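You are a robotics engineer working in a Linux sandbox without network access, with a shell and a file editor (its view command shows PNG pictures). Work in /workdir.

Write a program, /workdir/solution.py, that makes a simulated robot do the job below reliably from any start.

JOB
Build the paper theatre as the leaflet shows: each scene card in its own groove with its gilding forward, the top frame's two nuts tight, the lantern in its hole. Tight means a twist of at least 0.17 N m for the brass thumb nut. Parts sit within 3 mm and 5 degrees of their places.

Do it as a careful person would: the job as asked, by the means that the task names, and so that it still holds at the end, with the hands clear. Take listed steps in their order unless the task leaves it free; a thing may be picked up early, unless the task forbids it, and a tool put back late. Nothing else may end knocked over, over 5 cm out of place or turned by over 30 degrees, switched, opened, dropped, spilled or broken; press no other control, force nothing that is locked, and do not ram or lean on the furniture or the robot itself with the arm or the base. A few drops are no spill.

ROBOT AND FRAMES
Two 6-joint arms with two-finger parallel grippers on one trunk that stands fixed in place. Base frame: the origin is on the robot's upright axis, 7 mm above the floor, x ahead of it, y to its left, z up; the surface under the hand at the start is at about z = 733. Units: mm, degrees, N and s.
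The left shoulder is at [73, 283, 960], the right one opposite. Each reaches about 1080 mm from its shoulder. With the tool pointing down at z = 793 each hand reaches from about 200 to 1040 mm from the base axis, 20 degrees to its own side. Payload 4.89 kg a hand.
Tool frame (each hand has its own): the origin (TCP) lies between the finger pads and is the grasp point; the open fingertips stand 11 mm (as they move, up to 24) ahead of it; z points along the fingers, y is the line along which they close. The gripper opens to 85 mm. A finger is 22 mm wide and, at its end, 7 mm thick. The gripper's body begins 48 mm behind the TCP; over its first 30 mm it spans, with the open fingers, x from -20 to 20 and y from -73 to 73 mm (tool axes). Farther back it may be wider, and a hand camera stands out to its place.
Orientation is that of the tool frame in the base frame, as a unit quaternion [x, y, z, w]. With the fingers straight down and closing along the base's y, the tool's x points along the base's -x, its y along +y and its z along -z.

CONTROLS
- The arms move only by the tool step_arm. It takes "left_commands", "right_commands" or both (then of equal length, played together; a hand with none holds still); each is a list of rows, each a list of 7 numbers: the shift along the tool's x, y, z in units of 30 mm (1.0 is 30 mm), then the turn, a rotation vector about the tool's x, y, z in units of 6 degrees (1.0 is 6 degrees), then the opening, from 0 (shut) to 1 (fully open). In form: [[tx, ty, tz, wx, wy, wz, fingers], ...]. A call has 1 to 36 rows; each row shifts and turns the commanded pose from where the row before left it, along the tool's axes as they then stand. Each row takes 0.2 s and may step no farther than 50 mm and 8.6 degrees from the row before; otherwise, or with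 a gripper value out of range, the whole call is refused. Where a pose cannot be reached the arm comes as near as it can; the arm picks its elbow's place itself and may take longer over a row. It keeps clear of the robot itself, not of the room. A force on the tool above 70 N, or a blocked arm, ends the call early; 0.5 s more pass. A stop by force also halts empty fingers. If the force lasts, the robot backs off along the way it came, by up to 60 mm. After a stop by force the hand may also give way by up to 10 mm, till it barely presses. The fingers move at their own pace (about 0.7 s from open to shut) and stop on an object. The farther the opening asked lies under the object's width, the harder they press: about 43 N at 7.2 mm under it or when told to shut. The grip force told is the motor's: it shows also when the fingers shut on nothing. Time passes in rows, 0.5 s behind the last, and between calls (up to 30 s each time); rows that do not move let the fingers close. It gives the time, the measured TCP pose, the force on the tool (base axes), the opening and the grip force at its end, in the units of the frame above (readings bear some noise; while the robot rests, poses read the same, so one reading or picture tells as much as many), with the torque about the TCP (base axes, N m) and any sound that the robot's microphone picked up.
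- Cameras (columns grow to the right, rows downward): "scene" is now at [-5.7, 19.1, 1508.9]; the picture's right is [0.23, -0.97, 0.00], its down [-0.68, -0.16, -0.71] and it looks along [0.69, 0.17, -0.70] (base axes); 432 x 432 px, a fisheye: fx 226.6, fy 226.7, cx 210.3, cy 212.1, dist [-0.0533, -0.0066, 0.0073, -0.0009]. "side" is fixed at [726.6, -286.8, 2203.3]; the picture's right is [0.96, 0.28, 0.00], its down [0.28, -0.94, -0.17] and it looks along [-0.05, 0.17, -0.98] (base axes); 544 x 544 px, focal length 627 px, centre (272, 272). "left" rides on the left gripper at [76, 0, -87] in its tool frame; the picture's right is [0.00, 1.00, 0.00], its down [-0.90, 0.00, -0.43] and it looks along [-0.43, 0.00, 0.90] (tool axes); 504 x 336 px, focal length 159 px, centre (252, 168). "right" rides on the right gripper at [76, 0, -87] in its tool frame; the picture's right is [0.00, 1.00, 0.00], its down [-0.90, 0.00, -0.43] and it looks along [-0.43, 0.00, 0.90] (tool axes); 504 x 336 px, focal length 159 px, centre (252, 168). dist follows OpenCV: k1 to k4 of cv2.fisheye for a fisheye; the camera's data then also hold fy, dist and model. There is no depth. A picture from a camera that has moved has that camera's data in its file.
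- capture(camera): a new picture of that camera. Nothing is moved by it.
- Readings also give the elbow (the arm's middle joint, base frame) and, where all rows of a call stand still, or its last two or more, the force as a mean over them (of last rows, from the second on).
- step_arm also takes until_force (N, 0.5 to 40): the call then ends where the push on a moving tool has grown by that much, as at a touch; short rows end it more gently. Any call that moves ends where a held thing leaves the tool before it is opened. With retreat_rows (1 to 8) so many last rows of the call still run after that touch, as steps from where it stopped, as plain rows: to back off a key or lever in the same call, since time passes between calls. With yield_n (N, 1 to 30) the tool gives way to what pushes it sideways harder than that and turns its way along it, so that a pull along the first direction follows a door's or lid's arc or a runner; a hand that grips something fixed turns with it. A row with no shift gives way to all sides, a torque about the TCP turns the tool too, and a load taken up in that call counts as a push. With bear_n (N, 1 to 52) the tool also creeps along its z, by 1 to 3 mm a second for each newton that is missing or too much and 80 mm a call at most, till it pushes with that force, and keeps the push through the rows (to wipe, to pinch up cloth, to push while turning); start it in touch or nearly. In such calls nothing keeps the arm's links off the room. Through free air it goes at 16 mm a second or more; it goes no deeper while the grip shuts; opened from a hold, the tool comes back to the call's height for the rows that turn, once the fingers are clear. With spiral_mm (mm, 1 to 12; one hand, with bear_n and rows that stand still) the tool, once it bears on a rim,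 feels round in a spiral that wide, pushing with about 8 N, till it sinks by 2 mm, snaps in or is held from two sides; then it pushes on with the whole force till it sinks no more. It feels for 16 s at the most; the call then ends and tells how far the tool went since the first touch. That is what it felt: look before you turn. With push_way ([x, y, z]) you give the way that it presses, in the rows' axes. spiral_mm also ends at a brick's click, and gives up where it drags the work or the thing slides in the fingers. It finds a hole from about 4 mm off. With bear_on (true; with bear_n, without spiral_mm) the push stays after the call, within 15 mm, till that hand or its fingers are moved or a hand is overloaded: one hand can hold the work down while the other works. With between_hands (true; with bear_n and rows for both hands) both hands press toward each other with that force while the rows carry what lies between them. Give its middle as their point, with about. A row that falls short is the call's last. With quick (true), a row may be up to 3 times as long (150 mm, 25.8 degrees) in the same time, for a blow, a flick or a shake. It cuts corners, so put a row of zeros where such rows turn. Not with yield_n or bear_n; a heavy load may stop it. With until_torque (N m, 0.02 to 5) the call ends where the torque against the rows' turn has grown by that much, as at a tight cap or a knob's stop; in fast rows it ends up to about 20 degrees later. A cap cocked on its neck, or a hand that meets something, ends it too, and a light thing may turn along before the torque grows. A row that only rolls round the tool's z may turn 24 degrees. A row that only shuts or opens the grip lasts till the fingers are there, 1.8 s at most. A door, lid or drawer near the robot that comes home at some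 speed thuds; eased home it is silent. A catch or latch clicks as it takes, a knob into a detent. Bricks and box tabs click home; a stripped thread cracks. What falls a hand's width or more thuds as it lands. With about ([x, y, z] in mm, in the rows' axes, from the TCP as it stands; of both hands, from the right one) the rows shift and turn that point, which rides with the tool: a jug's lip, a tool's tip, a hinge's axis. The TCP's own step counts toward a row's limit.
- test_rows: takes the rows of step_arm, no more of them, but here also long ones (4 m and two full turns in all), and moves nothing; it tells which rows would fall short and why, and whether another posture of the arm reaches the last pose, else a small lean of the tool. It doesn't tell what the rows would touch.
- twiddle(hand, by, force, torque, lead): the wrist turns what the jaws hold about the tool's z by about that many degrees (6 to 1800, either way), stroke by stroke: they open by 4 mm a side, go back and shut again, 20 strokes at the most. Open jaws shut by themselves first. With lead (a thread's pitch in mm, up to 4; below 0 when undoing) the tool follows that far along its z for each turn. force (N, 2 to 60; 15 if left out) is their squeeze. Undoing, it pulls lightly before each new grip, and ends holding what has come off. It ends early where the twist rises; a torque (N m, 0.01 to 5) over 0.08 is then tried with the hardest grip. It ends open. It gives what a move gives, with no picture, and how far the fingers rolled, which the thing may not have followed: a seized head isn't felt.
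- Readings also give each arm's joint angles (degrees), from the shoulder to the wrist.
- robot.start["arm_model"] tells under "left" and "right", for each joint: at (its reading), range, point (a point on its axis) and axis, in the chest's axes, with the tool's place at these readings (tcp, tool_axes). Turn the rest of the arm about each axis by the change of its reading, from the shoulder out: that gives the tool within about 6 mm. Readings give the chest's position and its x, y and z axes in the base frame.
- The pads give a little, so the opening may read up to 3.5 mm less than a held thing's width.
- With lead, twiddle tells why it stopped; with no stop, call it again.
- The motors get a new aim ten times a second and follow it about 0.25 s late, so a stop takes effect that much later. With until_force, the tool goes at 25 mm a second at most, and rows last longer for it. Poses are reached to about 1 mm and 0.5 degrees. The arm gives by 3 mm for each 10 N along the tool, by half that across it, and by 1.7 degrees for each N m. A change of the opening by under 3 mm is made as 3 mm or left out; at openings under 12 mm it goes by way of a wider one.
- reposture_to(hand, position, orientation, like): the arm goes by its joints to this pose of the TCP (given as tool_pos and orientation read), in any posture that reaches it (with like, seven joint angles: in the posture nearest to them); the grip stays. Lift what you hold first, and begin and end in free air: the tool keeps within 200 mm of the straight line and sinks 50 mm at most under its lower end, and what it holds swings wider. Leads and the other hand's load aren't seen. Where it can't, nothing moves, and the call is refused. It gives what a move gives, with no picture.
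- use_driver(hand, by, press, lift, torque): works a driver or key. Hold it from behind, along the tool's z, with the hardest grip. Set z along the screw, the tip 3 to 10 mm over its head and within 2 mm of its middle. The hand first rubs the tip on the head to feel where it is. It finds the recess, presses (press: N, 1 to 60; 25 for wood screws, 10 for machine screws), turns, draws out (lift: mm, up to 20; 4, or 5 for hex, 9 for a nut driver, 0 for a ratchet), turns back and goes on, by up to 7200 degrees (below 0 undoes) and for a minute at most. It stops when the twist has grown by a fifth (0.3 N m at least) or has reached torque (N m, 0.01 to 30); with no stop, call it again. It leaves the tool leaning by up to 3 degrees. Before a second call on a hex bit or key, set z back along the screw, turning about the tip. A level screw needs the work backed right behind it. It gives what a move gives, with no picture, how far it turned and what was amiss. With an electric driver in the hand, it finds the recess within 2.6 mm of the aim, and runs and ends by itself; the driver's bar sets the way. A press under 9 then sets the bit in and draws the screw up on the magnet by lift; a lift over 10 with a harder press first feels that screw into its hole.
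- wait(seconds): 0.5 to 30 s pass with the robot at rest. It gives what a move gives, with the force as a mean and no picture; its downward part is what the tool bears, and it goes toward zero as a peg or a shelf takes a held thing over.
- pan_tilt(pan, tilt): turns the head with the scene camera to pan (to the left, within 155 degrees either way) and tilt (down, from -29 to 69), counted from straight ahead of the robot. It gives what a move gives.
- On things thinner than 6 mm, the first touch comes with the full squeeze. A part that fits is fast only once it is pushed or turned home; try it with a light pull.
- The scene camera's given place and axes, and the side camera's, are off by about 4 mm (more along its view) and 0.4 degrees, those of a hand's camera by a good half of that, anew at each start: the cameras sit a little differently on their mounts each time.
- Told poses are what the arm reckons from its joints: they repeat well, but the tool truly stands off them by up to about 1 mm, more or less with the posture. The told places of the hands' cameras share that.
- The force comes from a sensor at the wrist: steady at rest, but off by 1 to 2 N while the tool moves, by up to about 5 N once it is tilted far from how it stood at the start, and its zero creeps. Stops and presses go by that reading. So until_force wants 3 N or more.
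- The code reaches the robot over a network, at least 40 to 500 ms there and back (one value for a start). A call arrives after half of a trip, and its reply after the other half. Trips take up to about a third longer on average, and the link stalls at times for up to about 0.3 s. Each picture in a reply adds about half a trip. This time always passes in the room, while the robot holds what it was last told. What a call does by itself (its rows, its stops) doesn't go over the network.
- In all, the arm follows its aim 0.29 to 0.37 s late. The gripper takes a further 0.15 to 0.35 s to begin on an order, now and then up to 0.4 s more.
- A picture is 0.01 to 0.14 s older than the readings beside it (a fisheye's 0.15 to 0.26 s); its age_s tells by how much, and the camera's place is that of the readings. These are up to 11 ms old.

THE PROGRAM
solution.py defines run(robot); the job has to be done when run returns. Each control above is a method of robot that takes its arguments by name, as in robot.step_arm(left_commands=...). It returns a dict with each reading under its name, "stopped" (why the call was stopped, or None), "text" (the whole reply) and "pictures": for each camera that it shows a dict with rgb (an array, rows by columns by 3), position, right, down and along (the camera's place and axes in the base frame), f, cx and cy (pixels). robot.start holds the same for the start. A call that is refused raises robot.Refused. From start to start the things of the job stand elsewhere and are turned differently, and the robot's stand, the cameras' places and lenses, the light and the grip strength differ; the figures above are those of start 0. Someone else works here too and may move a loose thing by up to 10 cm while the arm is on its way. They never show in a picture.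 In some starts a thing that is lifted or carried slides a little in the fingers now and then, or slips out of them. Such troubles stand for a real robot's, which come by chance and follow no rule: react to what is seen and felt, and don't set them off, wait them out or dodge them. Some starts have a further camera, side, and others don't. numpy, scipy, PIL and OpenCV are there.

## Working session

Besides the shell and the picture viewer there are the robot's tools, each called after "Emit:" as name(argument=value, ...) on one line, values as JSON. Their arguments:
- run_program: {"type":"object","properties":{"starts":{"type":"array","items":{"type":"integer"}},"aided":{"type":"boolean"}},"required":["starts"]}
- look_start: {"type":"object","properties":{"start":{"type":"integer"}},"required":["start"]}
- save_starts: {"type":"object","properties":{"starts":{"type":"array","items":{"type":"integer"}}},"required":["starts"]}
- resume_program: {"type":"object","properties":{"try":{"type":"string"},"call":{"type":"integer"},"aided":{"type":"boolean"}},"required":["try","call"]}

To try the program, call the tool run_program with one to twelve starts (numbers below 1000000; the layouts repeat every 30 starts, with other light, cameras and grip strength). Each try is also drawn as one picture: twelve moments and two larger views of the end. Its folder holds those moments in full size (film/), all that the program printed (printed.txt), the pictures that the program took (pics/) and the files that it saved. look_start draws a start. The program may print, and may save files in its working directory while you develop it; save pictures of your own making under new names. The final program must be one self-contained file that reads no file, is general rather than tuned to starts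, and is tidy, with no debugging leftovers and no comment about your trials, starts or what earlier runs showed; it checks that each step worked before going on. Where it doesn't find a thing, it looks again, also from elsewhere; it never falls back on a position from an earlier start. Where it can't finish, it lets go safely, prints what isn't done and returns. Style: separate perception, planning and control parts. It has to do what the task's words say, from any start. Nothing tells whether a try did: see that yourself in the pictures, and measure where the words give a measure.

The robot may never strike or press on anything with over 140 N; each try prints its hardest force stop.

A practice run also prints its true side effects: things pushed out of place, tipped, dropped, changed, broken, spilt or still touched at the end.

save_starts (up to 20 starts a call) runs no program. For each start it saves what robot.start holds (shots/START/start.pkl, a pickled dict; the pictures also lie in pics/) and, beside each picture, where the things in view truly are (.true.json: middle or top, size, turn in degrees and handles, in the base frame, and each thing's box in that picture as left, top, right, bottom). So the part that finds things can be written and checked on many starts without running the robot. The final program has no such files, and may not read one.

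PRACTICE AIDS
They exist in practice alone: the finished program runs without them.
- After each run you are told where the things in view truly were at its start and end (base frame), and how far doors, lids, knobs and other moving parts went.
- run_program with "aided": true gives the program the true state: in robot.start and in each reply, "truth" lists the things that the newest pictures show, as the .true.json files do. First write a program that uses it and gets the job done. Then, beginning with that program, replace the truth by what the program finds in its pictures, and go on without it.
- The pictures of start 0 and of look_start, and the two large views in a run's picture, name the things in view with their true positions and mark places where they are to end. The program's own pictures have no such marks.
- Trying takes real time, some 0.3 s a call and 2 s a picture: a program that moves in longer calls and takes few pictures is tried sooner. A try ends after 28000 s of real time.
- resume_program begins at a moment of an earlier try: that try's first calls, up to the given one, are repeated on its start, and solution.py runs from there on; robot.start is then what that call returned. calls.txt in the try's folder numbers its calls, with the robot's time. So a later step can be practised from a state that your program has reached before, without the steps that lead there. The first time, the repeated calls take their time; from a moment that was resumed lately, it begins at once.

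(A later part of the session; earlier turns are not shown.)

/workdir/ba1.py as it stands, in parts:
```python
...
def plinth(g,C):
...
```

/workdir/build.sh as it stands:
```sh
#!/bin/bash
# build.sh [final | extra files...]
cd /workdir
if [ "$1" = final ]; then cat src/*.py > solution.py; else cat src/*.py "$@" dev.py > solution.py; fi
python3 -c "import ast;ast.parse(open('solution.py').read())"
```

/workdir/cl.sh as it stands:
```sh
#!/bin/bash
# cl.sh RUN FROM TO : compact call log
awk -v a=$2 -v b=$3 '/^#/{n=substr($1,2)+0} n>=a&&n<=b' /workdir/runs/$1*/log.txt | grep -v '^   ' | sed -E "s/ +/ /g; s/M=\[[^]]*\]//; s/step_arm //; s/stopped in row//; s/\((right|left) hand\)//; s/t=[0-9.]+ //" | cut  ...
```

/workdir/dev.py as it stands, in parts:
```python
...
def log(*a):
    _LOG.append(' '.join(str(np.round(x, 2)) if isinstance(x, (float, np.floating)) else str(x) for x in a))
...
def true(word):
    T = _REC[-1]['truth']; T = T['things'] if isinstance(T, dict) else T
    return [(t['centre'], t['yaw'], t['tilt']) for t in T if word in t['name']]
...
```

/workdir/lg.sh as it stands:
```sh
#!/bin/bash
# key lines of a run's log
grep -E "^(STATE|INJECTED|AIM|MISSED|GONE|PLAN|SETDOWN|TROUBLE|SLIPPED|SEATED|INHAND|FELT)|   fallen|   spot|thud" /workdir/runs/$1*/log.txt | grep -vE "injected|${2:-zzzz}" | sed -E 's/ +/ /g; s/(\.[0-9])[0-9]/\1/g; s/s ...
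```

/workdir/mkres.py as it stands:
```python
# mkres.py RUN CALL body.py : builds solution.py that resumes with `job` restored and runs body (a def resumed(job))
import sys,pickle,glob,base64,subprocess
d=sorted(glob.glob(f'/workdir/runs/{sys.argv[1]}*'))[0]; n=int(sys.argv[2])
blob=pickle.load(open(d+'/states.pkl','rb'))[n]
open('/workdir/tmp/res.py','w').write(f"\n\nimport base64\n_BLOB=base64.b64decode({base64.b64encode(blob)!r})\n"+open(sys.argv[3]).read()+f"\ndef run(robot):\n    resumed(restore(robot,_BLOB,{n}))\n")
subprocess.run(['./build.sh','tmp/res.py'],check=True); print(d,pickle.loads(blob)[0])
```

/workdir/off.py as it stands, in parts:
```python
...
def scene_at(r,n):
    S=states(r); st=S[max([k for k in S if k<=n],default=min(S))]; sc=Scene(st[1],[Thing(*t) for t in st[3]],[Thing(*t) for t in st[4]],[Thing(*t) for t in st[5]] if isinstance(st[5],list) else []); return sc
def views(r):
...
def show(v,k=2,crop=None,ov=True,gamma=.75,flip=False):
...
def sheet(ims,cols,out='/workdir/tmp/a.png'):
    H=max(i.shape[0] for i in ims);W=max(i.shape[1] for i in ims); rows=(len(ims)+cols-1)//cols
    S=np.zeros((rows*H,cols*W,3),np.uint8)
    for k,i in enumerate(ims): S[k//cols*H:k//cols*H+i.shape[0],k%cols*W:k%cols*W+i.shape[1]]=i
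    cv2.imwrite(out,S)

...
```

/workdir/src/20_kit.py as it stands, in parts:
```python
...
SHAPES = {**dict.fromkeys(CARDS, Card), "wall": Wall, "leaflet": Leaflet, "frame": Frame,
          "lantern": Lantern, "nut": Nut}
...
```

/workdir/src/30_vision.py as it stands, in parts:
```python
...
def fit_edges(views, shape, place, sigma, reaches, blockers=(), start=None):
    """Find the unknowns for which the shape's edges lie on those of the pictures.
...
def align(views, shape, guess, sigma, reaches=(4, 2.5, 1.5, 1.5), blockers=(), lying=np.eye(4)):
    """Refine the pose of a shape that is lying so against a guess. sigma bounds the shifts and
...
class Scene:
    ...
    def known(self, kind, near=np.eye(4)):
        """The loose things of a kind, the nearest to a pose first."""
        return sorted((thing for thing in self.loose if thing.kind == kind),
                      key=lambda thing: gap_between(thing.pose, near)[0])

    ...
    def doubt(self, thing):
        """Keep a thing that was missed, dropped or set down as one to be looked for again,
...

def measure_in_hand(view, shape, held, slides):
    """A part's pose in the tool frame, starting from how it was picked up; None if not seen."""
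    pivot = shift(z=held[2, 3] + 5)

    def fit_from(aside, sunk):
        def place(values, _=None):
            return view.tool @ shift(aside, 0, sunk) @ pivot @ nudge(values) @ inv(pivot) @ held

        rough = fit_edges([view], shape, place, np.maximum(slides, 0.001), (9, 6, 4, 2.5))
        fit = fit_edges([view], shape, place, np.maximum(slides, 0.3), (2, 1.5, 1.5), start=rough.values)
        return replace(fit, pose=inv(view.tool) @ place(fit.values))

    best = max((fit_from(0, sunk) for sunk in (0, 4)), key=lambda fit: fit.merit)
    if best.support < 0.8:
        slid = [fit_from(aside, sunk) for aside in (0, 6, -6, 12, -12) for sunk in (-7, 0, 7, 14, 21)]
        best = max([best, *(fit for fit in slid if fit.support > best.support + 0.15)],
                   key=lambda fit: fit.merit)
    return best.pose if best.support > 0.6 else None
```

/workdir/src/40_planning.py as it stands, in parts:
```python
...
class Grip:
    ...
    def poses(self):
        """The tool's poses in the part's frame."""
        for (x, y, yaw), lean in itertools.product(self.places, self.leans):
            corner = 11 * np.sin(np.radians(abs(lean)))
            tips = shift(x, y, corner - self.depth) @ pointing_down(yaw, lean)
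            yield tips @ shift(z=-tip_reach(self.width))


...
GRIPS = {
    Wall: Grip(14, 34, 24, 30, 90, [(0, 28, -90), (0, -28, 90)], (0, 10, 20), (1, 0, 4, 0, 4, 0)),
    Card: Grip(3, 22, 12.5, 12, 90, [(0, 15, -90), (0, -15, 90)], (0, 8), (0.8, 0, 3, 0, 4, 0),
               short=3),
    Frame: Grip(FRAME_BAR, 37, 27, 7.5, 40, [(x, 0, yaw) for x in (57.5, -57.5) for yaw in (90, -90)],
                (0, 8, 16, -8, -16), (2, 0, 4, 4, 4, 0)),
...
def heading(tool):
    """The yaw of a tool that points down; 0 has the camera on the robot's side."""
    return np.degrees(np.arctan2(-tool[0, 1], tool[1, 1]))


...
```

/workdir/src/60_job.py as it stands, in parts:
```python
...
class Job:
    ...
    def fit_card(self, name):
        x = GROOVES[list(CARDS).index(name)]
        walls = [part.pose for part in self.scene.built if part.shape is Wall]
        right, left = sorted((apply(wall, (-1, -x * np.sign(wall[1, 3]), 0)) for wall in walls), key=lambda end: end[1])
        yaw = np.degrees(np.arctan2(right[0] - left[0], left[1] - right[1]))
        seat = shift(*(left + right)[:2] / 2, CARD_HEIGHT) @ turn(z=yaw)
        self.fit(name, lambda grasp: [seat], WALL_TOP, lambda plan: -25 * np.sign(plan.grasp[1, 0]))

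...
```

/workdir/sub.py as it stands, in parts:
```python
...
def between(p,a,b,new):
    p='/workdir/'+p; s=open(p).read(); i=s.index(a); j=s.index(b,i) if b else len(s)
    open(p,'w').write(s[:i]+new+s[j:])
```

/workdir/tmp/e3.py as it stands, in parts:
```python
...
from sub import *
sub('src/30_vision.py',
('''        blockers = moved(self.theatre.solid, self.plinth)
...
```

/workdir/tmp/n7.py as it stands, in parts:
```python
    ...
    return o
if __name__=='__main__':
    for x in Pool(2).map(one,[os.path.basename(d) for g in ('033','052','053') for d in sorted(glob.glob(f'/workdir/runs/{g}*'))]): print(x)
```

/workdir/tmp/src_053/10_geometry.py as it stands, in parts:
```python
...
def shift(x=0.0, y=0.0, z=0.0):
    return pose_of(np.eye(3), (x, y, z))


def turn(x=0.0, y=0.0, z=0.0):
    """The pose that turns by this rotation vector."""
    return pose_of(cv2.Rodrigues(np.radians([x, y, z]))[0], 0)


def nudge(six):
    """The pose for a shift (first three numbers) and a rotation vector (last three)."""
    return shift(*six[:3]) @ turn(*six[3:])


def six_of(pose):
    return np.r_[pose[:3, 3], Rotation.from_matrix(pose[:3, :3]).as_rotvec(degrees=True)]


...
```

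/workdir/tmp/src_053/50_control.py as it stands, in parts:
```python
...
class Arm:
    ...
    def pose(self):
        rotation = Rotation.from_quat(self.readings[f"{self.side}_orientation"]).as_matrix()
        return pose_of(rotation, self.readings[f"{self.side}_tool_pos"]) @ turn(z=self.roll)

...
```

```bash
cd /workdir && grep -E "fit Wall views=\[(57|69|81|93)\]" runs/053_start63/log.txt | cut -c1-170; ./cl.sh 053_start63 101 110 | cut -c1-150; grep -H "INHAND Wall" runs/052*/log.txt | sed -E 's/ +/ /g; s/runs.052_//; s/.log.txt:INHAND Wall//' | cut -c1-150; cat > tmp/v.py <<'EOF'
from off import *
V=views('053_start63'); sheet([show(V[n],3,(130,0,380,230),flip=True) for n in (57,81,93,59)],2)
EOF
./py tmp/v.py
```

```text
   fit Wall views=[57] x=[-0.3  -0.    0.28  0.    2.28 -0.  ] sd=[0.58 0.   0.9  0.   0.47 0.  ] sup=0.82 n=50
   fit Wall views=[57] x=[-0.5  -0.1   0.6   0.14  2.38 -0.07] sd=[0.4  0.15 0.62 0.18 0.3  0.26] sup=0.87 n=54
   fit Wall views=[57] x=[-0.45 -0.   -3.46  0.    2.35 -0.  ] sd=[0.57 0.   0.89 0.   0.47 0.  ] sup=0.81 n=50
   fit Wall views=[57] x=[-0.59 -0.11 -3.25  0.16  2.42 -0.08] sd=[0.4  0.15 0.62 0.18 0.29 0.26] sup=0.85 n=53
   fit Wall views=[69] x=[-0.38 -0.    0.33  0.    2.1  -0.  ] sd=[0.59 0.   0.91 0.   0.5  0.  ] sup=0.79 n=48
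   fit Wall views=[69] x=[-0.54 -0.13  0.6   0.17  2.26 -0.09] sd=[0.41 0.15 0.63 0.18 0.33 0.26] sup=0.90 n=55
   fit Wall views=[69] x=[-0.54 -0.   -3.4   0.    2.16 -0.  ] sd=[0.59 0.   0.9  0.   0.49 0.  ] sup=0.77 n=48
   fit Wall views=[69] x=[-0.58 -0.13 -3.32  0.15  2.28 -0.08] sd=[0.41 0.15 0.62 0.18 0.33 0.26] sup=0.85 n=53
   fit Wall views=[81] x=[-0.79 -0.   -1.96  0.    2.1  -0.  ] sd=[0.77 0.   1.24 0.   0.68 0.  ] sup=0.53 n=29
   fit Wall views=[81] x=[-0.8  -0.09 -2.18  0.22  2.05 -0.05] sd=[0.63 0.17 0.97 0.19 0.57 0.27] sup=0.61 n=35
   fit Wall views=[81] x=[-0.06 -0.   -3.55  0.    1.28 -0.  ] sd=[0.77 0.   1.17 0.   0.71 0.  ] sup=0.48 n=30
   fit Wall views=[81] x=[ 0.28 -0.15 -3.57  0.18  0.66 -0.08] sd=[0.61 0.16 0.97 0.19 0.58 0.26] sup=0.61 n=38
   fit Wall views=[81] x=[-0.22 -0.    1.4   0.    1.77 -0.  ] sd=[0.65 0.   1.12 0.   0.62 0.  ] sup=0.56 n=31
   fit Wall views=[81] x=[-0.47 -0.06  2.15  0.19  2.22 -0.07] sd=[0.51 0.17 0.91 0.2  0.39 0.27] sup=0.65 n=36
   fit Wall views=[81] x=[-0.79 -0.   -1.96  0.    2.1  -0.  ] sd=[0.77 0.   1.24 0.   0.68 0.  ] sup=0.53 n=29
   fit Wall views=[81] x=[-0.8  -0.09 -2.18  0.22  2.05 -0.05] sd=[0.63 0.17 0.97 0.19 0.57 0.27] sup=0.61 n=35
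   fit Wall views=[81] x=[ 0.1  -0.    1.76  0.    3.82 -0.  ] sd=[0.67 0.   1.26 0.   0.54 0.  ] sup=0.47 n=30
   fit Wall views=[81] x=[-0.24 -0.16  3.13  0.03  3.91 -0.08] sd=[0.54 0.17 0.78 0.19 0.38 0.26] sup=0.67 n=43
   fit Wall views=[81] x=[ 0.23 -0.    0.29  0.    2.93 -0.  ] sd=[0.64 0.   1.02 0.   0.52 0.  ] sup=0.51 n=34
   fit Wall views=[81] x=[ 0.41 -0.23  0.24 -0.01  2.8  -0.11] sd=[0.54 0.16 0.79 0.2  0.38 0.25] sup=0.64 n=44
   fit Wall views=[81] x=[ 0.03 -0.   -3.09  0.    2.61 -0.  ] sd=[0.72 0.   1.03 0.   0.58 0.  ] sup=0.51 n=35
   fit Wall views=[81] x=[ 0.12 -0.27 -3.22  0.02  2.56 -0.05] sd=[0.56 0.16 0.78 0.2  0.39 0.26] sup=0.65 n=45
   fit Wall views=[81] x=[-0.58 -0.   -0.94  0.    2.32 -0.  ] sd=[0.65 0.   0.98 0.   0.5  0.  ] sup=0.27 n=16
   fit Wall views=[81] x=[-0.51 -0.38 -0.96  0.18  2.39 -0.23] sd=[0.49 0.16 0.76 0.18 0.34 0.27] sup=0.58 n=34
   fit Wall views=[81] x=[-0.05 -0.    3.64  0.    0.42 -0.  ] sd=[0.71 0.   1.07 0.   0.56 0.  ] sup=0.40 n=27
   fit Wall views=[81] x=[-0.27 -0.29  3.94  0.06  0.56 -0.13] sd=[0.55 0.15 0.83 0.2  0.37 0.27] sup=0.56 n=38
   fit Wall views=[81] x=[-0.03 -0.    2.11  0.   -0.32 -0.  ] sd=[0.64 0.   0.91 0.   0.52 0.  ] sup=0.46 n=33
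   fit Wall views=[81] x=[-0.14 -0.19  2.26  0.01 -0.26 -0.11] sd=[0.5  0.16 0.68 0.19 0.35 0.26] sup=0.59 n=42
   fit Wall views=[81] x=[-0.35 -0.   -4.4   0.   -0.19 -0.  ] sd=[0.66 0.   0.91 0.   0.53 0.  ] sup=0.49 n=35
   fit Wall views=[81] x=[-0.44 -0.2  -4.37  0.   -0.13 -0.1 ] sd=[0.53 0.16 0.69 0.19 0.37 0.26] sup=0.61 n=43
   fit Wall views=[81] x=[-0.07 -0.    1.07  0.   -1.92 -0.  ] sd=[0.62 0.   0.97 0.   0.53 0.  ] sup=0.54 n=40
   fit Wall views=[81] x=[-0.19 -0.27  1.13 -0.03 -1.89 -0.1 ] sd=[0.42 0.16 0.68 0.2  0.32 0.26] sup=0.64 n=47
   fit Wall views=[81] x=[ 0.55 -0.   -1.25  0.    2.71 -0.  ] sd=[0.75 0.   1.11 0.   0.61 0.  ] sup=0.52 n=27
   fit Wall views=[81] x=[ 0.52 -0.09 -1.2   0.07  2.8  -0.06] sd=[0.65 0.17 0.91 0.21 0.44 0.26] sup=0.54 n=28
   fit Wall views=[81] x=[ 0.7  -0.    2.65  0.    0.84 -0.  ] sd=[0.72 0.   1.26 0.   0.61 0.  ] sup=0.41 n=24
   fit Wall views=[81] x=[ 0.78 -0.16  2.38 -0.05  0.75 -0.06] sd=[0.61 0.18 1.1  0.23 0.43 0.27] sup=0.47 n=27
   fit Wall views=[81] x=[-0.02 -0.   -2.29  0.    2.02 -0.  ] sd=[0.69 0.   1.02 0.   0.72 0.  ] sup=0.48 n=28
   fit Wall views=[81] x=[ 0.37 -0.19 -2.43 -0.04  2.9  -0.09] sd=[0.57 0.17 0.76 0.22 0.6  0.26] sup=0.61 n=36
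   fit Wall views=[81] x=[ 0.3  -0.   -4.92  0.    3.59 -0.  ] sd=[0.71 0.   1.07 0.   0.63 0.  ] sup=0.41 n=25
   fit Wall views=[81] x=[ 0.67 -0.13 -5.57  0.09  3.56 -0.1 ] sd=[0.65 0.18 0.85 0.22 0.47 0.27] sup=0.43 n=26
   fit Wall views=[81] x=[ 0.5  -0.   -0.88  0.    1.77 -0.  ] sd=[0.71 0.   1.15 0.   0.64 0.  ] sup=0.35 n=23
   fit Wall views=[81] x=[ 0.67 -0.04 -0.99 -0.    1.73  0.  ] sd=[0.58 0.18 0.92 0.22 0.43 0.26] sup=0.37 n=25
   fit Wall views=[81] x=[-0.64 -0.   -0.65  0.   -1.61 -0.  ] sd=[0.56 0.   1.01 0.   0.45 0.  ] sup=0.32 n=21
   fit Wall views=[81] x=[-0.73 -0.06 -0.56  0.22 -1.59 -0.1 ] sd=[0.41 0.16 0.75 0.2  0.29 0.27] sup=0.47 n=31
   fit Wall views=[81] x=[-0.4  -0.    1.09  0.   -2.92 -0.  ] sd=[0.66 0.   1.23 0.   0.52 0.  ] sup=0.31 n=22
   fit Wall views=[81] x=[-0.54 -0.22  1.36  0.08 -2.95 -0.03] sd=[0.44 0.16 0.8  0.2  0.32 0.27] sup=0.49 n=34
   fit Wall views=[81] x=[-0.96 -0.   -4.03  0.   -2.82 -0.  ] sd=[0.65 0.   1.01 0.   0.52 0.  ] sup=0.28 n=20
   fit Wall views=[81] x=[-1.22 -0.25 -3.84  0.04 -2.71 -0.05] sd=[0.46 0.15 0.92 0.2  0.32 0.27] sup=0.49 n=34
   fit Wall views=[81] x=[-0.52 -0.    2.26  0.   -3.2  -0.  ] sd=[0.62 0.   1.02 0.   1.01 0.  ] sup=0.25 n=19
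   fit Wall views=[81] x=[-0.85 -0.18  3.37 -0.01 -4.78 -0.06] sd=[0.51 0.17 0.72 0.2  0.36 0.27] sup=0.52 n=39
   fit Wall views=[81] x=[ 0.08 -0.   -0.8   0.   -1.63 -0.  ] sd=[0.66 0.   0.96 0.   0.69 0.  ] sup=0.31 n=24
   fit Wall views=[81] x=[ 0.22 -0.29 -0.98  0.09 -1.95 -0.08] sd=[0.5  0.16 0.7  0.23 0.49 0.26] sup=0.42 n=33
   fit Wall views=[81] x=[ 0.42  0.    0.35 -0.    1.09  0.  ] sd=[0.86 0.   1.31 0.   0.85 0.  ] sup=0.30 n=13
   fit Wall views=[81] x=[ 0.49  0.14  0.25 -0.15  0.93  0.09] sd=[0.74 0.2  1.12 0.22 0.54 0.27] sup=0.49 n=21
   fit Wall views=[81] x=[ 0.34  0.   -3.72 -0.    2.61  0.  ] sd=[0.82 0.   1.19 0.   0.93 0.  ] sup=0.33 n=15
   fit Wall views=[81] x=[ 0.55  0.04 -3.83 -0.12  2.55  0.04] sd=[0.78 0.19 1.03 0.23 1.3  0.27] sup=0.39 n=18
   fit Wall views=[81] x=[ 1.06  0.    3.02 -0.   -0.86  0.  ] sd=[0.79 0.   1.09 0.   0.89 0.  ] sup=0.32 n=18
   fit Wall views=[81] x=[ 1.3   0.16  2.88 -0.2  -0.39  0.13] sd=[0.86 0.2  0.96 0.25 1.22 0.27] sup=0.35 n=20
   fit Wall views=[81] x=[ 1.07  0.   -3.15 -0.    2.8   0.  ] sd=[0.79 0.   1.16 0.   0.68 0.  ] sup=0.19 n=11
   fit Wall views=[81] x=[ 1.22  0.09 -3.09 -0.16  2.78  0.09] sd=[0.65 0.19 1.1  0.24 0.43 0.27] sup=0.40 n=23
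   fit Wall views=[81] x=[ 0.22  0.   -5.92 -0.    2.93  0.  ] sd=[0.73 0.   1.14 0.   0.61 0.  ] sup=0.27 n=16
   fit Wall views=[81] x=[ 0.45  0.26 -6.35 -0.13  2.74  0.12] sd=[0.57 0.19 0.87 0.24 0.4  0.27] sup=0.37 n=22
   fit Wall views=[93] x=[-0.94 -0.   -0.2   0.    5.39 -0.  ] sd=[0.65 0.   0.95 0.   0.53 0.  ] sup=0.66 n=38
   fit Wall views=[93] x=[-1.37 -0.08  0.33  0.16  5.55 -0.05] sd=[0.49 0.16 0.7  0.19 0.36 0.25] sup=0.81 n=47
   fit Wall views=[93] x=[-1.12 -0.   -3.92  0.    5.46 -0.  ] sd=[0.65 0.   0.94 0.   0.53 0.  ] sup=0.69 n=40
   fit Wall views=[93] x=[-1.54 -0.09 -3.44  0.17  5.63 -0.05] sd=[0.49 0.16 0.7  0.19 0.36 0.25] sup=0.88 n=51
#101 right n=4 p=[ 642.9 -106.3 849.1] w=14.1 F=[-0.2 -0.2 -1.7]  G=33.4 
#102 right n=15 {'until_force': 4} p=[ 642.8 -106.2 835.4] w=14.1 F=[-0.1 -0.6 0.2]  G=34.1  15 : TOUCH 
#103 right n=8 {'until_force': 4} p=[ 643. -106.2 835. ] w=14.1 F=[0.3 0. 0.1]  G=34.0  4 : TOUCH 
#104 right n=5 {'bear_n': 5} p=[ 642.7 -106. 834.2] w=14.1 F=[-1.6 -0.6 3.5]  G=34.0 
#105 right n=5 p=[ 642.5 -106.1 834.1] w=24.4 F=[-0.1 0. -0.1]  G=0.1 
#106 right n=5 p=[ 643. -106.1 862.1] w=24.4 F=[-0.2 -0.3 -0.8]  G=0.0 
#107 right n=6 p=[703.3 -79.3 910.9] w=24.4 F=[-0.5 -0.3 -0.7]  G=0.0 
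SEATED wall [ 0.15 0.25 -0.07 0.03 -0.06 0.03]
STATE 108 ('fit_card', 'sky')
PLAN sky [ -53.27 -234.91 74.17 -0.07 -1.53 -0.19] right grasp [ -0. -15. 12.51] pick 88.62 put 90.29 lean 0.0 2.89
#109 right n=5 p=[703.3 -79.4 910.9] w=21.2 F=[-0.3 -0.5 -0.8]  G=0.0 
#110 right n=16 p=[ 600. -285.3 881.7] w=21.2 F=[0. 0.3 0. ]  G=0.0 
TAKE
start33 32 [ 0. -0.87 0.13] TRUE wall off [ 0.03 -0.21 -0.18] tilt 1 est [-0.78 -0. -0.4 ]
start33 44 [-0.21 -0.73 0.15] TRUE wall off [-0.75 -1.19 -1.05] tilt 1 est [-0.62 0.17 -0.41]
start33 72 [ 0.17 -0.15 -0.09] TRUE wall off [ 0.37 -0.28 -1.5 ] tilt 0 est [ 0.41 -0.27 -0.36]
start41 38 [-0.13 2.2 0.08] TRUE wall off [0.99 0.61 1.5 ] tilt 2 est [1.57 0.15 0.49]
start41 50 [-0.04 2.11 0.04] TRUE wall off [0.84 0.61 1.09] tilt 1 est [1.26 0. 0.86]
start41 78 [ 0.08 -0.1 0. ] TRUE wall off [ 0.62 -0.82 -0.54] tilt 0 est [ 0.3 -0.12 -0.27]
start42 35 [-0.21 -0.28 0.07] TRUE wall off [-0.26 0.11 -0.5 ] tilt 0 est [-0.56 0.13 -0.13]
start42 60 [-0.01 0.16 -0.08] TRUE wall off [ 1.14 0.47 -0.33] tilt 1 est [ 0.21 -0.07 -0.1 ]
start43 32 [0.19 1.18 0.02] TRUE wall off [ 8.55 -0.41 25.2 ] tilt 1 est [ 7.19 -0.26 23.57]
start43 44 [-0.02 -0.34 0.04] TRUE wall off [ 8.88 -0.27 25.67] tilt 1 est [ 9.11 -0.05 24.05]
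start43 71 [ 0.15 -0.37 0.01] TRUE wall off [ 1.02 -0.12 -2.18] tilt 0 est [ 0.54 -0.21 -0.81]
start45 32 [ 0.08 -0.14 0.05] TRUE wall off [ 0.14 0.38 -1.85] tilt 0 est [ 0.17 -0.12 -0.15]
start45 57 [-0.1 0.17 0.02] TRUE wall off [-0.17 -0.27 -0.79] tilt 0 est [ 0.13 -0.04 -0.12]
start46 46 [-0. 0.5 -0.07] TRUE wall off [ 7.56 -0.09 20.05] tilt 1 est [ 6.58 0.08 20. ]
start46 72 [-0.04 0.1 -0.06] TRUE wall off [ 1.12 -0.34 0.34] tilt 0 est [ 0.27 -0.1 0.79]
start46 84 [ 0.07 2.29 -0.07] TRUE wall off [ 2.3 -0.21 1.9 ] tilt 2 est [ 1.22 -0.14 1.44]
start47 32 [ 0.04 -0.25 0.02] TRUE wall off [ 0.58 -0.27 -2.08] tilt 0 est [ 0.43 -0.02 -0.67]
start47 57 [0.13 0.22 0.01] TRUE wall off [ 0.64 -0.08 -0.97] tilt 0 est [ 0.5 -0.14 -0.13]
start48 37 [-0.21 0.29 0.04] TRUE wall off [ 0.93 0.24 -0.76] tilt 0 est [ 0.38 0.13 -0.18]
start48 64 [ 0.19 0.12 -0.13] TRUE wall off [-0.07 -0.08 -1.39] tilt 0 est [ 0.23 -0.25 -0.65]
start49 35 [ 0.05 -0.01 0.05] TRUE wall off [ 0.1 0.14 -1.1 ] tilt 0 est [-0.25 -0.03 -0.22]
start49 58 [ 0.1 1.97 -0.06] TRUE wall off [ 0.78 0.82 -1.22] tilt 2 est [ 1.36 -0.12 0.75]
start50 34 [-0.09 -0.42 0.02] TRUE wall off [ 0.49 -1.15 -1.19] tilt 0 est [ 0.12 0.14 -0.7 ]
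start50 46 [-0.17 -0.42 0.02] TRUE wall off [ 0.7 -1.03 -1.12] tilt 0 est [ 0.24 0.11 -0.76]
start50 71 [-0.02 0.09 -0.06] TRUE wall off [ 0.27 0.32 -0.95] tilt 0 est [ 0.32 -0.1 -0.07]
start51 32 [-0.1 0.1 0.08] TRUE wall off [ 1.49 -0.3 -0.52] tilt 1 est [ 0.49 0.08 -0.09]
start51 57 [ 0.13 -0.41 -0.06] TRUE wall off [-0.18 0.12 -0.59] tilt 1 est [ 0.07 -0.19 -0.92]
start52 34 [-0.14 -0.25 0.06] TRUE wall off [ 0.15 0.24 -0.64] tilt 0 est [0.12 0.18 0.37]
start52 55 [-0.02 -0.12 -0.05] TRUE wall off [ 0.94 0.26 -0.84] tilt 0 est [ 0.53 -0.04 -0.33]
```

View /workdir/tmp/a.png

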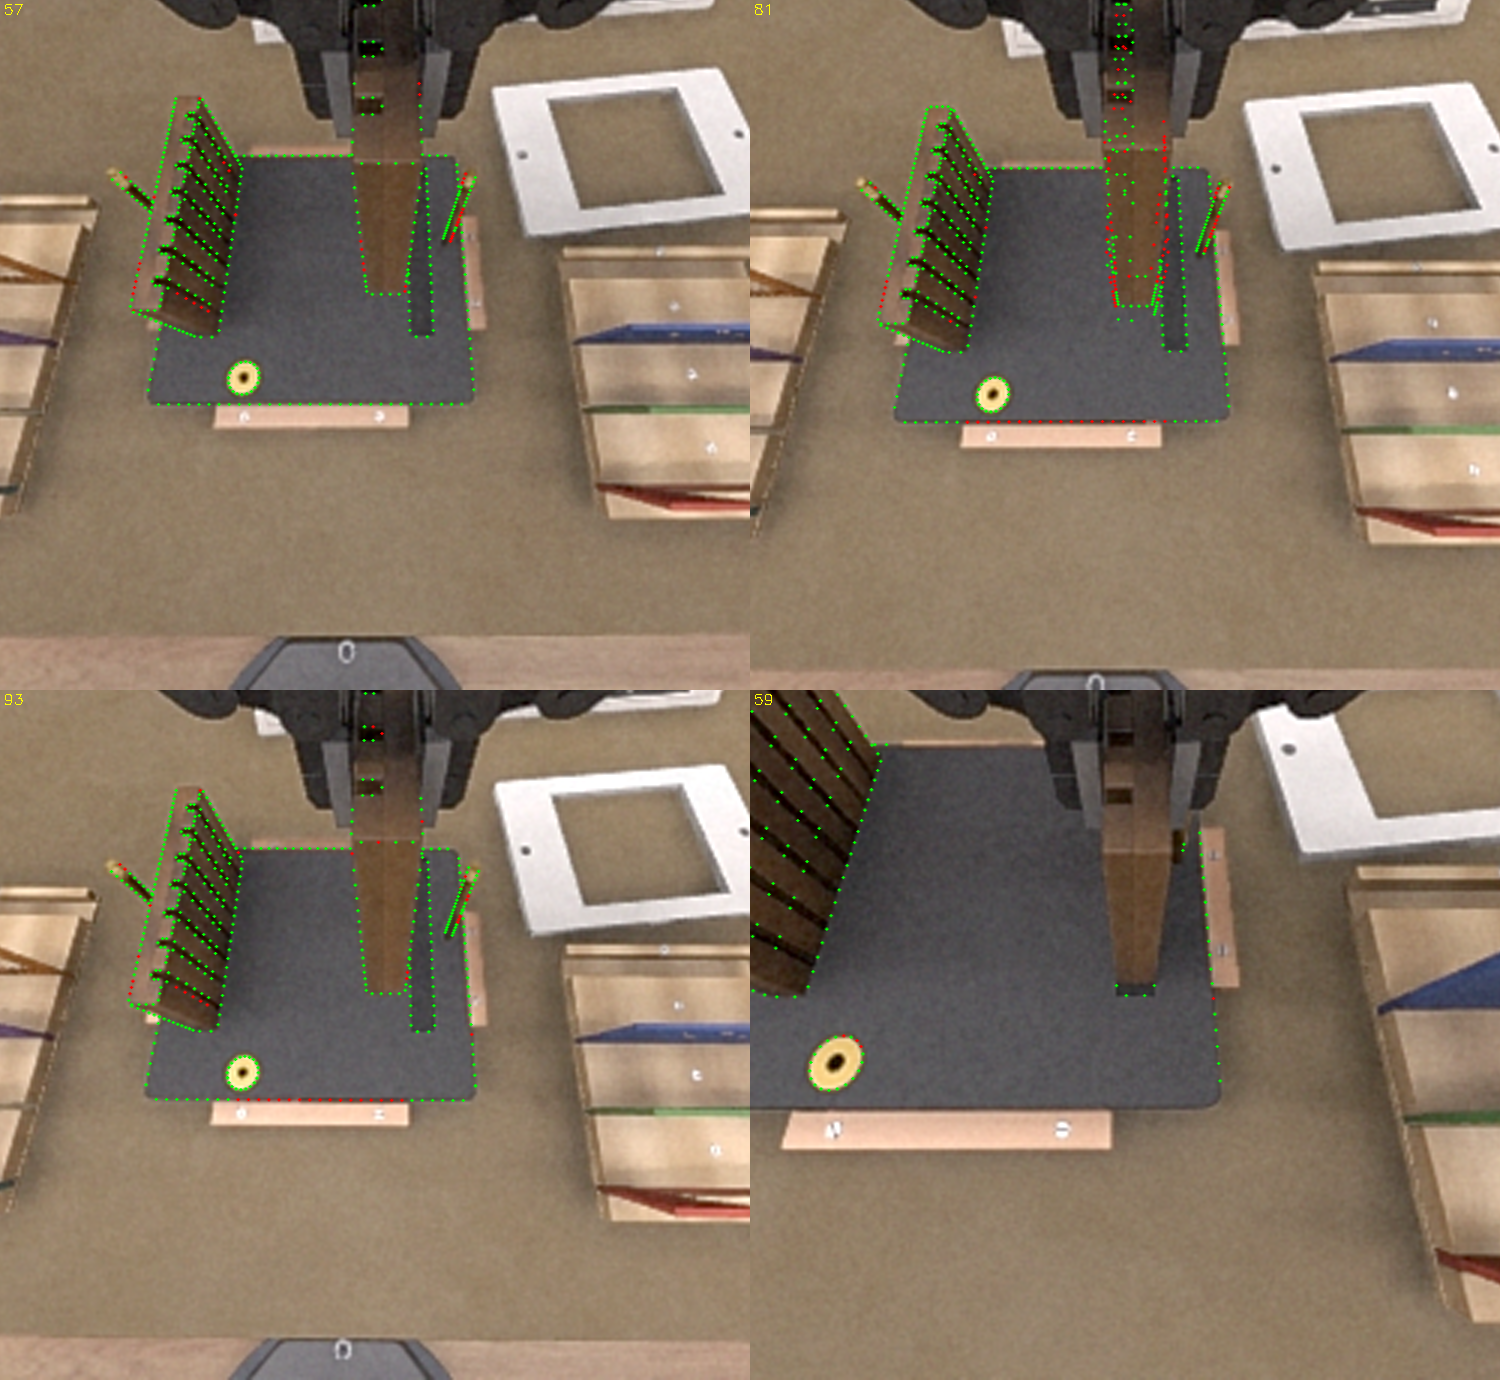

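```bash
cd /workdir && cat > tmp/e.py <<'EOF'
from sub import *
between('src/30_vision.py','def measure_in_hand',None,'''def measure_in_hand(view, shape, held, slides):
    """A part's pose in the tool frame, starting from how it was picked up; None if not seen."""
    pivot = shift(z=held[2, 3] + 5)

    def fit_from(aside, sunk, swung):
        def place(values, _=None):
            return view.tool @ shift(aside, 0, sunk) @ pivot @ nudge(values) @ turn(y=swung) @ inv(pivot) @ held

        rough = fit_edges([view], shape, place, np.maximum(slides, 0.001), (9, 6, 4, 2.5))
        fit = fit_edges([view], shape, place, np.maximum(slides, 0.3), (2, 1.5, 1.5), start=rough.values)
        return replace(fit, pose=inv(view.tool) @ place(fit.values))

    best = max((fit_from(0, sunk, 0) for sunk in (0, 4)), key=lambda fit: fit.merit)
    if best.support < 0.8:
        starts = [*itertools.product((0, 6, -6, 12, -12), (-7, 0, 7, 14, 21), [0]),
                  *itertools.product([0], (0, 7, 14), slides[4] * np.array([1.2, -1.2, 2.4, -2.4]))]
        slid = [fit for fit in itertools.starmap(fit_from, starts) if fit.support > best.support + 0.15]
        best = max([best, *slid], key=lambda fit: fit.merit)
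    return best.pose if best.support > 0.6 else None


''')
EOF
PYTHONPATH=. python3 tmp/e.py; ls tmp/*.py | tr '\n' ' '; grep -l measure_in_hand tmp/*.py; grep -H "INHAND.* None" runs/0{33,5}*/log.txt | cut -c1-160
```

```text
tmp/e.py tmp/e1.py tmp/e2.py tmp/e3.py tmp/ed.py tmp/endview.py tmp/f1.py tmp/f2.py tmp/f3.py tmp/f4.py tmp/n1.py tmp/n2.py tmp/n3.py tmp/n4.py tmp/n5.py tmp/n6.py tmp/n7.py tmp/nutview.py tmp/p1.py tmp/p2.py tmp/p3.py tmp/q.py tmp/reach.py tmp/res.py tmp/s1.py tmp/v.py tmp/x.py tmp/y.py tmp/e.py
tmp/e2.py
tmp/e3.py
runs/033_start33/log.txt:INHAND Frame 364 None TRUE frame off [-0.09  2.9  12.23] tilt 20 est 
runs/033_start33/log.txt:INHAND Frame 366 None TRUE frame off [-0.54  2.72  9.91] tilt 18 est 
runs/033_start42/log.txt:INHAND Wall 58 None TRUE wall off [ 7.18  0.84 15.94] tilt 1 est 
```

```bash
cd /workdir && cat > tmp/h1.py <<'EOF'
from off import *
import off,re,sys
from multiprocessing import Pool
OLD={}; exec(''.join(open(f).read() for f in sorted(glob.glob('/workdir/tmp/src_053/*.py'))),OLD.update(__name__='__main__') or OLD)
def one(d):
    r=os.path.basename(d); out=[]; L=open(d+'/log.txt').read().split('\n'); V=views(r); held=None; N=0
    for l in L:
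        if l.startswith('PLAN') and 'NONE' not in l:
            kind=l.split()[1]; held=None
            if 'FALLEN' in kind: continue
            shape=SHAPES[kind]; g=np.array(l.split('grasp [')[1].split(']')[0].split(),float); hp=float(l.split('pick ')[1].split()[0]); six=np.array(l.split('[')[1].split(']')[0].split(),float)
            sc=scene_at(r,100); pose=sc.plinth@nudge(six)
            held=inv(min(GRIPS[shape].poses(),key=lambda p:norm(p[:3,3]-g)+abs(heading(pose@p)-hp)/30))
        if l.startswith('INHAND') and held is not None:
            n=int(l.split()[2]); v=V[n]; N+=1
            b=measure_in_hand(v,shape,held,GRIPS[shape].slides)
            sup=0 if b is None else align([v],shape,v.tool@b,[.01]*6,(1.5,)).support
            if sup>=.8 and abs(six_of(b@inv(held))[4])<3.5: continue
            a=OLD['measure_in_hand'](v,shape,held,GRIPS[shape].slides)
            f=lambda p: None if p is None else np.round(np.r_[(p-held)[[0,2],3],six_of(p@inv(held))[3:5]],1)
            out.append(f"{r} {n} {kind} sup {sup:.2f} old {f(a)} new {f(b)} {re.sub(' +',' ',l.split('TRUE')[1].split('est')[0]) if 'TRUE' in l else ''}")
    return out
if __name__=='__main__':
    for x in sum(Pool(2).map(one,[d for g in sys.argv[1:] for d in sorted(glob.glob(f'/workdir/runs/{g}*'))]),[]): print(x)
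EOF
time ./py tmp/h1.py 052 053
```

```text
052_start33 72 wall sup 0.77 old [ 0.6 -0.4  0.2 -0.1] new [ 0.6 -0.4  0.2 -0.1]  wall off [ 0.37 -0.28 -1.5 ] tilt 0 
052_start33 461 lantern sup 0.75 old [ 0.1 -0.   0.6 -0.3] new [ 0.1 -0.   0.6 -0.3]  lantern off [ 0.97 0.01 -0.62] tilt 1 
052_start45 279 frame sup 0.79 old [ 0.5  0.5 -0.5  0.2] new [ 0.5  0.5 -0.5  0.2]  frame off [ 0.14 0.51 -0.32] tilt 1 
052_start48 282 frame sup 0.79 old [ 0.6  0.3  0.8 -0. ] new [ 0.6  0.3  0.8 -0. ]  frame off [ 0.91 -0.56 -2.04] tilt 1 
052_start50 169 town sup 0.89 old [11.7 -0.2 -0.1  6. ] new [11.7 -0.2 -0.1  6. ]  card off [10.52 -0.28 0.42] tilt 19 
052_start51 293 frame sup 0.76 old [-0.2  0.6  0.2 -0.4] new [-0.2  0.6  0.2 -0.4]  frame off [ 0.57 -0.63 -0.04] tilt 1 
052_start51 333 nut sup 0.79 old [ 0.  1.  0. -0.] new [ 0.  1.  0. -0.]  nut off [ 0.02 -0.39 0.65] tilt 0 
053_start55 366 nut sup 0.74 old [ 0.   0.7 -0.  -0. ] new [ 0.   0.7 -0.  -0. ] 
053_start56 296 frame sup 0.75 old [-0.   0.4  0.4  0. ] new [-0.   0.4  0.4  0. ] 
053_start56 298 frame sup 0.79 old [-0.   0.3  0.3 -0. ] new [-0.   0.3  0.3 -0. ] 
053_start58 38 wall sup 0.74 old [-0.1  0.3 -0.1 -0.1] new [-0.1  0.3 -0.1 -0.1] 
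053_start58 267 arch sup 0.97 old [ 6.5 -9.5 -0.  -3.8] new [ 6.5 -9.5 -0.  -3.8] 
053_start59 446 lantern sup 0.78 old [ 0.1  0.8  0.8 -0.6] new [ 0.1  0.8  0.8 -0.6] 
053_start61 58 wall sup 0.75 old [ 0.1 -1.3  0.  -0.5] new [ 0.1 -1.3  0.  -0.5] 
053_start61 83 sky sup 0.97 old [-0.2  4.2  0.   3.8] new [-0.2  4.2  0.   3.8] 
053_start61 466 lantern sup 0.78 old [0.  0.4 0.5 0.1] new [0.  0.4 0.5 0.1] 
053_start62 471 lantern sup 0.78 old [ 0.  -0.1  0.2 -0.1] new [ 0.  -0.1  0.2 -0.1] 
053_start63 81 wall sup 0.81 old [-1.9  3.1  0.2  6.2] new [-1.9  3.1  0.2  6.2] 
053_start63 93 wall sup 0.80 old [-0.5  5.1  0.1  4.1] new [-0.5  5.1  0.1  4.1] 
053_start63 427 nut sup 0.74 old [-0.1  0.  -0.   0. ] new [-0.1  0.  -0.   0. ] 
053_start63 429 nut sup 0.79 old [ 0.   0.1 -0.  -0. ] new [ 0.   0.1 -0.  -0. ] 
053_start63 431 nut sup 0.74 old [-0.   0.1 -0.  -0. ] new [-0.   0.1 -0.  -0. ] 
053_start63 440 nut sup 0.74 old [-0.   0.1 -0.  -0. ] new [-0.   0.1 -0.  -0. ] 
real	0m39.663s
user	1m4.558s
sys	0m1.118s
```

```bash
cd /workdir && ./lg.sh 052_start50 'spot' | tail -32 | cut -c1-150; grep -n "left the tool" runs/052_start50/log.txt | cut -c1-60; ls exp; cat exp/lan*.py | head -30
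```

```text
PLAN arch-FALLEN [ -1.3 -233.6 -0.5 -0.9 87.8 -0.6] NONE
PLAN arch-FALLEN [ -1.3 -233.6 -0.5 -0.9 87.8 -0.6] NONE
PLAN arch-FALLEN [ -1.3 -233.6 -0.5 -0.9 87.8 -0.6] NONE
PLAN arch-FALLEN [ -1.3 -233.6 -0.5 -0.9 87.8 -0.6] NONE
PLAN arch-FALLEN [ -1.3 -233.6 -0.5 -0.9 87.8 -0.6] NONE
PLAN arch-FALLEN [ -1.3 -233.6 -0.5 -0.9 87.8 -0.6] NONE
PLAN arch-FALLEN [ -1.3 -233.6 -0.5 -0.9 87.8 -0.6] NONE
PLAN arch-FALLEN [ -1.3 -233.6 -0.5 -0.9 87.8 -0.6] NONE
PLAN arch-FALLEN [ -1.3 -233.6 -0.5 -0.9 87.8 -0.6] NONE
PLAN arch-FALLEN [ -1.3 -233.6 -0.5 -0.9 87.8 -0.6] NONE
PLAN arch-FALLEN [ -1.3 -233.6 -0.5 -0.9 87.8 -0.6] NONE
PLAN arch-FALLEN [ -1.3 -233.6 -0.5 -0.9 87.8 -0.6] NONE
PLAN arch-FALLEN [ -1.3 -233.6 -0.5 -0.9 87.8 -0.6] NONE
PLAN arch-FALLEN [ -1.3 -233.6 -0.5 -0.9 87.8 -0.6] NONE
PLAN arch-FALLEN [ -1.3 -233.6 -0.5 -0.9 87.8 -0.6] NONE
PLAN arch-FALLEN [ -1.3 -233.6 -0.5 -0.9 87.8 -0.6] NONE
PLAN arch-FALLEN [ -1.3 -233.6 -0.5 -0.9 87.8 -0.6] NONE
PLAN arch-FALLEN [ -1.3 -233.6 -0.5 -0.9 87.8 -0.6] NONE
PLAN arch-FALLEN [ -1.3 -233.6 -0.5 -0.9 87.8 -0.6] NONE
PLAN arch-FALLEN [ -1.3 -233.6 -0.5 -0.9 87.8 -0.6] NONE
PLAN arch-FALLEN [ -1.3 -233.6 -0.5 -0.9 87.8 -0.6] NONE
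PLAN arch-FALLEN [ -1.3 -233.6 -0.5 -0.9 87.8 -0.6] NONE
PLAN arch-FALLEN [ -1.3 -233.6 -0.5 -0.9 87.8 -0.6] NONE
PLAN arch-FALLEN [ -1.3 -233.6 -0.5 -0.9 87.8 -0.6] NONE
PLAN arch-FALLEN [ -1.3 -233.6 -0.5 -0.9 87.8 -0.6] NONE
PLAN arch-FALLEN [ -1.3 -233.6 -0.5 -0.9 87.8 -0.6] NONE
PLAN arch-FALLEN [ -1.3 -233.6 -0.5 -0.9 87.8 -0.6] NONE
PLAN arch-FALLEN [ -1.3 -233.6 -0.5 -0.9 87.8 -0.6] NONE
PLAN arch-FALLEN [ -1.3 -233.6 -0.5 -0.9 87.8 -0.6] NONE
PLAN arch-FALLEN [ -1.3 -233.6 -0.5 -0.9 87.8 -0.6] NONE
PLAN arch-FALLEN [ -1.3 -233.6 -0.5 -0.9 87.8 -0.6] NONE
TROUBLE ('the part cannot be reached',) ['g:1959', 'fit_card:1812', 'fit:1791', 'fetch:1681']
494:#277 t=640.9 left step_arm n=17  p=[570.5 170.6 869.4] w
514:#294 t=677.8 left step_arm n=16  p=[567.1 169.7 897.6] w
chk.py
dl.py
drop.py
e1.py
e2.py
e3.py
e4.py
flip.py
fw.py
lib.py
nut1.py
nut2.py
nut3.py
nut4.py
pinch.py
tq.py
x.py
y.pycat: 'exp/lan*.py': No such file or directory
```

```bash
cd /workdir && sed -i 's/| cut -c1-170/| cut -c1-170 | uniq/' lg.sh; cat > exp/x.py <<'EOF'
def resumed(job):
    job.scene.doubt(job.scene.known('arch')[0]); job.fit_card('arch'); print(true('arch'))
EOF
python3 mkres.py 052_start50 269 exp/x.py; cat exp/dl.py
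```

```text
/workdir/runs/052_start50 ('fit_card', 'arch')
def unbuild(job, home):
    scene = job.scene; part = scene.built.pop(); thing = Thing(part.kind, scene.plinth @ part.pose, 500, CARDS.get(part.kind)); scene.loose.append(thing)
    seat = inv(scene.plinth) @ home
    plan = plan_transfer(job.arms, scene, thing, [GRIPS[thing.shape]], facing_robot([seat]) if thing.shape in (Nut, Lantern) else lambda g: [seat])
    assert job.pick(thing, plan); job.set_down(plan.arm, scene.plinth @ plan.seat); thing.merit = 500; scene.loose.append(thing)
def resumed(job):
    home = job.scene.known('lantern')[0].pose.copy()
    for n in ROWS:
        _DROP['lantern'] = n; job.fit_lantern(); print(n, _N[0], true('lantern'))
        unbuild(job, home)
ROWS = (7, 12, 15, 18, 21, 24, 28)
```

Emit:
resume_program(try="052_start50", call=294, aided=true)

```text
start 50: the program ran to its end; ended at 788 s after 45 calls; force stops 0; side effects: none; picture: runs/057_start50/film.png
truly, at the start (base frame, mm): grooved wall middle [702.0, 168.0, 794.0], turned -174.0 degrees; grooved wall middle [712.0, -303.0, 794.0], turned -174.0 degrees; sky scene card middle [663.0, -308.0, 789.0], turned -84.0 degrees; hill scene card middle [614.0, 159.0, 789.0], turned -84.0 degrees; town scene card middle [535.0, 151.0, 789.0], turned -84.0 degrees; forest scene card middle [624.0, -312.0, 789.0], turned -84.0 degrees; fence scene card middle [653.0, 163.0, 789.0], turned -84.0 degrees; curtain scene card middle [585.0, -317.0, 789.0], turned -84.0 degrees; arch scene card middle [573.0, 155.0, 789.0], turned -84.0 degrees; top frame middle [911.0, -268.0, 745.0], turned -84.0 degrees; toy street lantern middle [667.0, -429.0, 779.0], turned -84.0 degrees; brass thumb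 nut middle [569.0, -79.0, 748.0], turned -20.0 degrees; brass thumb nut middle [800.0, 72.0, 748.0], turned 90.0 degrees; theatre plinth middle [689.0, -69.0, 805.0], turned -84.0 degrees; leaflet middle [961.0, 86.0, 873.0], turned -82.0 degrees
truly, at the end (base frame, mm): grooved wall middle [699.0, 1.0, 799.0], turned -84.0 degrees; grooved wall middle [713.0, -136.0, 799.0], turned 96.0 degrees; sky scene card middle [753.0, -64.0, 802.0], turned -84.0 degrees; hill scene card middle [737.0, -65.0, 802.0], turned -84.0 degrees; town scene card middle [721.0, -67.0, 802.0], turned -84.0 degrees; forest scene card middle [705.0, -67.0, 802.0], turned -84.0 degrees; fence scene card middle [689.0, -70.0, 802.0], turned -84.0 degrees; curtain scene card middle [673.0, -71.0, 802.0], turned -84.0 degrees; arch scene card middle [658.0, -73.0, 802.0], turned -84.0 degrees; top frame middle [911.0, -268.0, 745.0], turned -84.0 degrees; toy street lantern middle [667.0, -429.0, 779.0], turned -84.0 degrees; brass thumb nut middle [569.0, -79.0, 748.0], turned -20.0 degrees; brass thumb nut middle [800.0, 72.0, 748.0], turned 90.0 degrees; theatre plinth middle [689.0, -70.0, 805.0], turned -84.0 degrees; leaflet middle [961.0, 86.0, 873.0], turned -82.0 degrees
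[([659.0, -73.0, 902.0], -84.0, 1)]
```

```bash
cd /workdir && ./lg.sh 057 'spot' | cut -c1-150; sed -i 's/^ROWS = .*/ROWS = (9, 13, 17, 22, 26)/' exp/dl.py; python3 mkres.py 033_start36 421 exp/dl.py
```

```text
STATE 269 ('fit_card', 'arch')
 fallen Card [272, 274, 276] [616.1 162.5 760.9] tilt 89 488; [616.1 162.5 760.9] tilt 89 488; [616.1 162.5 760.9] tilt 89 488;
PLAN arch-FALLEN [ -6.2 238.3 2.9 -0.1 89.4 -0.1] NONE
PLAN arch-FALLEN [ -6.2 238.3 2.9 -0.1 89.4 -0.1] right grasp [-20.8 61.5 -59.5] pick 5.8 put 59.1 lean 89.0 -9.1
PLAN arch [-92.4 79.3 250. 0. 0. 59.1] left grasp [-0. 15. 12.5] pick -25.0 put -89.9 lean 0.0 0.1
PLAN arch-FALLEN [ -6.2 238.3 2.9 -0.1 89.4 -0.1] right grasp [-22.5 -61.5 -47.8] pick 5.8 put 59.1 lean 55.0 -4.5
PLAN arch [-92.4 79.3 250. 0. 0. 59.1] left grasp [-0. 15. 12.5] pick -25.0 put -89.9 lean 0.0 0.1
PLAN arch-FALLEN [ -6.2 238.3 2.9 -0.1 89.4 -0.1] right grasp [-22.8 -61.5 -52.9] pick 5.8 put 59.1 lean 72.0 -5.1
PLAN arch [-92.4 79.3 250. 0. 0. 59.1] left grasp [-0. 15. 12.5] pick -25.0 put -89.9 lean 0.0 0.1
PLAN arch-FALLEN [ -6.2 238.3 2.9 -0.1 89.4 -0.1] right grasp [-20.8 -61.5 -59.5] pick 5.8 put 59.1 lean 89.0 -7.4
PLAN arch [-92.4 79.3 250. 0. 0. 59.1] left grasp [-0. 15. 12.5] pick -25.0 put -89.9 lean 0.0 0.1
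PLAN arch-FALLEN [ -6.2 238.3 2.9 -0.1 89.4 -0.1] NONE
PLAN arch-FALLEN [ -6.2 238.3 2.9 -0.1 89.4 -0.1] left grasp [-22.5 61.5 -47.8] pick 5.8 put -70.8 lean 55.0 -3.4
PLAN arch [-92.4 79.3 250. 0. 0. -70.8] right grasp [ -0. -15. 12.5] pick 25.0 put 90.0 lean 0.0 0.1
PLAN arch-FALLEN [ -6.2 238.3 2.9 -0.1 89.4 -0.1] left grasp [-22.8 61.5 -52.9] pick 5.8 put -70.8 lean 72.0 -5.1
PLAN arch [-92.4 79.3 250. 0. 0. -70.8] right grasp [ -0. -15. 12.5] pick 25.0 put 90.0 lean 0.0 0.1
PLAN arch-FALLEN [ -6.2 238.3 2.9 -0.1 89.4 -0.1] left grasp [-20.8 61.5 -59.5] pick 5.8 put -70.8 lean 89.0 -7.5
PLAN arch [-92.4 79.3 250. 0. 0. -70.8] right grasp [ -0. -15. 12.5] pick 25.0 put 90.0 lean 0.0 0.1
PLAN arch-FALLEN [ -6.2 238.3 2.9 -0.1 89.4 -0.1] left grasp [-22.5 -61.5 -47.8] pick 5.8 put -70.8 lean 55.0 -3.6
PLAN arch [-92.4 79.3 250. 0. 0. -70.8] right grasp [ -0. -15. 12.5] pick 25.0 put 90.0 lean 0.0 0.1
PLAN arch-FALLEN [ -6.2 238.3 2.9 -0.1 89.4 -0.1] left grasp [-22.8 -61.5 -52.9] pick 5.8 put -70.8 lean 72.0 -5.4
PLAN arch [-92.4 79.3 250. 0. 0. -70.8] right grasp [ -0. -15. 12.5] pick 25.0 put 90.0 lean 0.0 0.1
PLAN arch-FALLEN [ -6.2 238.3 2.9 -0.1 89.4 -0.1] left grasp [-20.8 -61.5 -59.5] pick 5.8 put -70.8 lean 89.0 -7.8
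PLAN arch [-92.4 79.3 250. 0. 0. -70.8] right grasp [ -0. -15. 12.5] pick 25.0 put 90.0 lean 0.0 0.1
AIM arch fallen [0.0 0.7 0.6] 89 90 arch scene card
INHAND Card 285 [ 0.9 0.1 -0.1] TRUE card off [-0.4 -0.7 1.0] tilt 1 est [-0.5 -0.2 2.1]
AIM arch [ 0.8 -0.6 -0.6 ] 1 1 arch scene card
INHAND Card 297 [-0.1 -0.2 -0.0] TRUE card off [ 0.2 -0.0 -0.4 ] tilt 0 est [ 0.4 0.1 -0.1]
FELT -0.6
/workdir/runs/033_start36 ('fit_lantern',)
```

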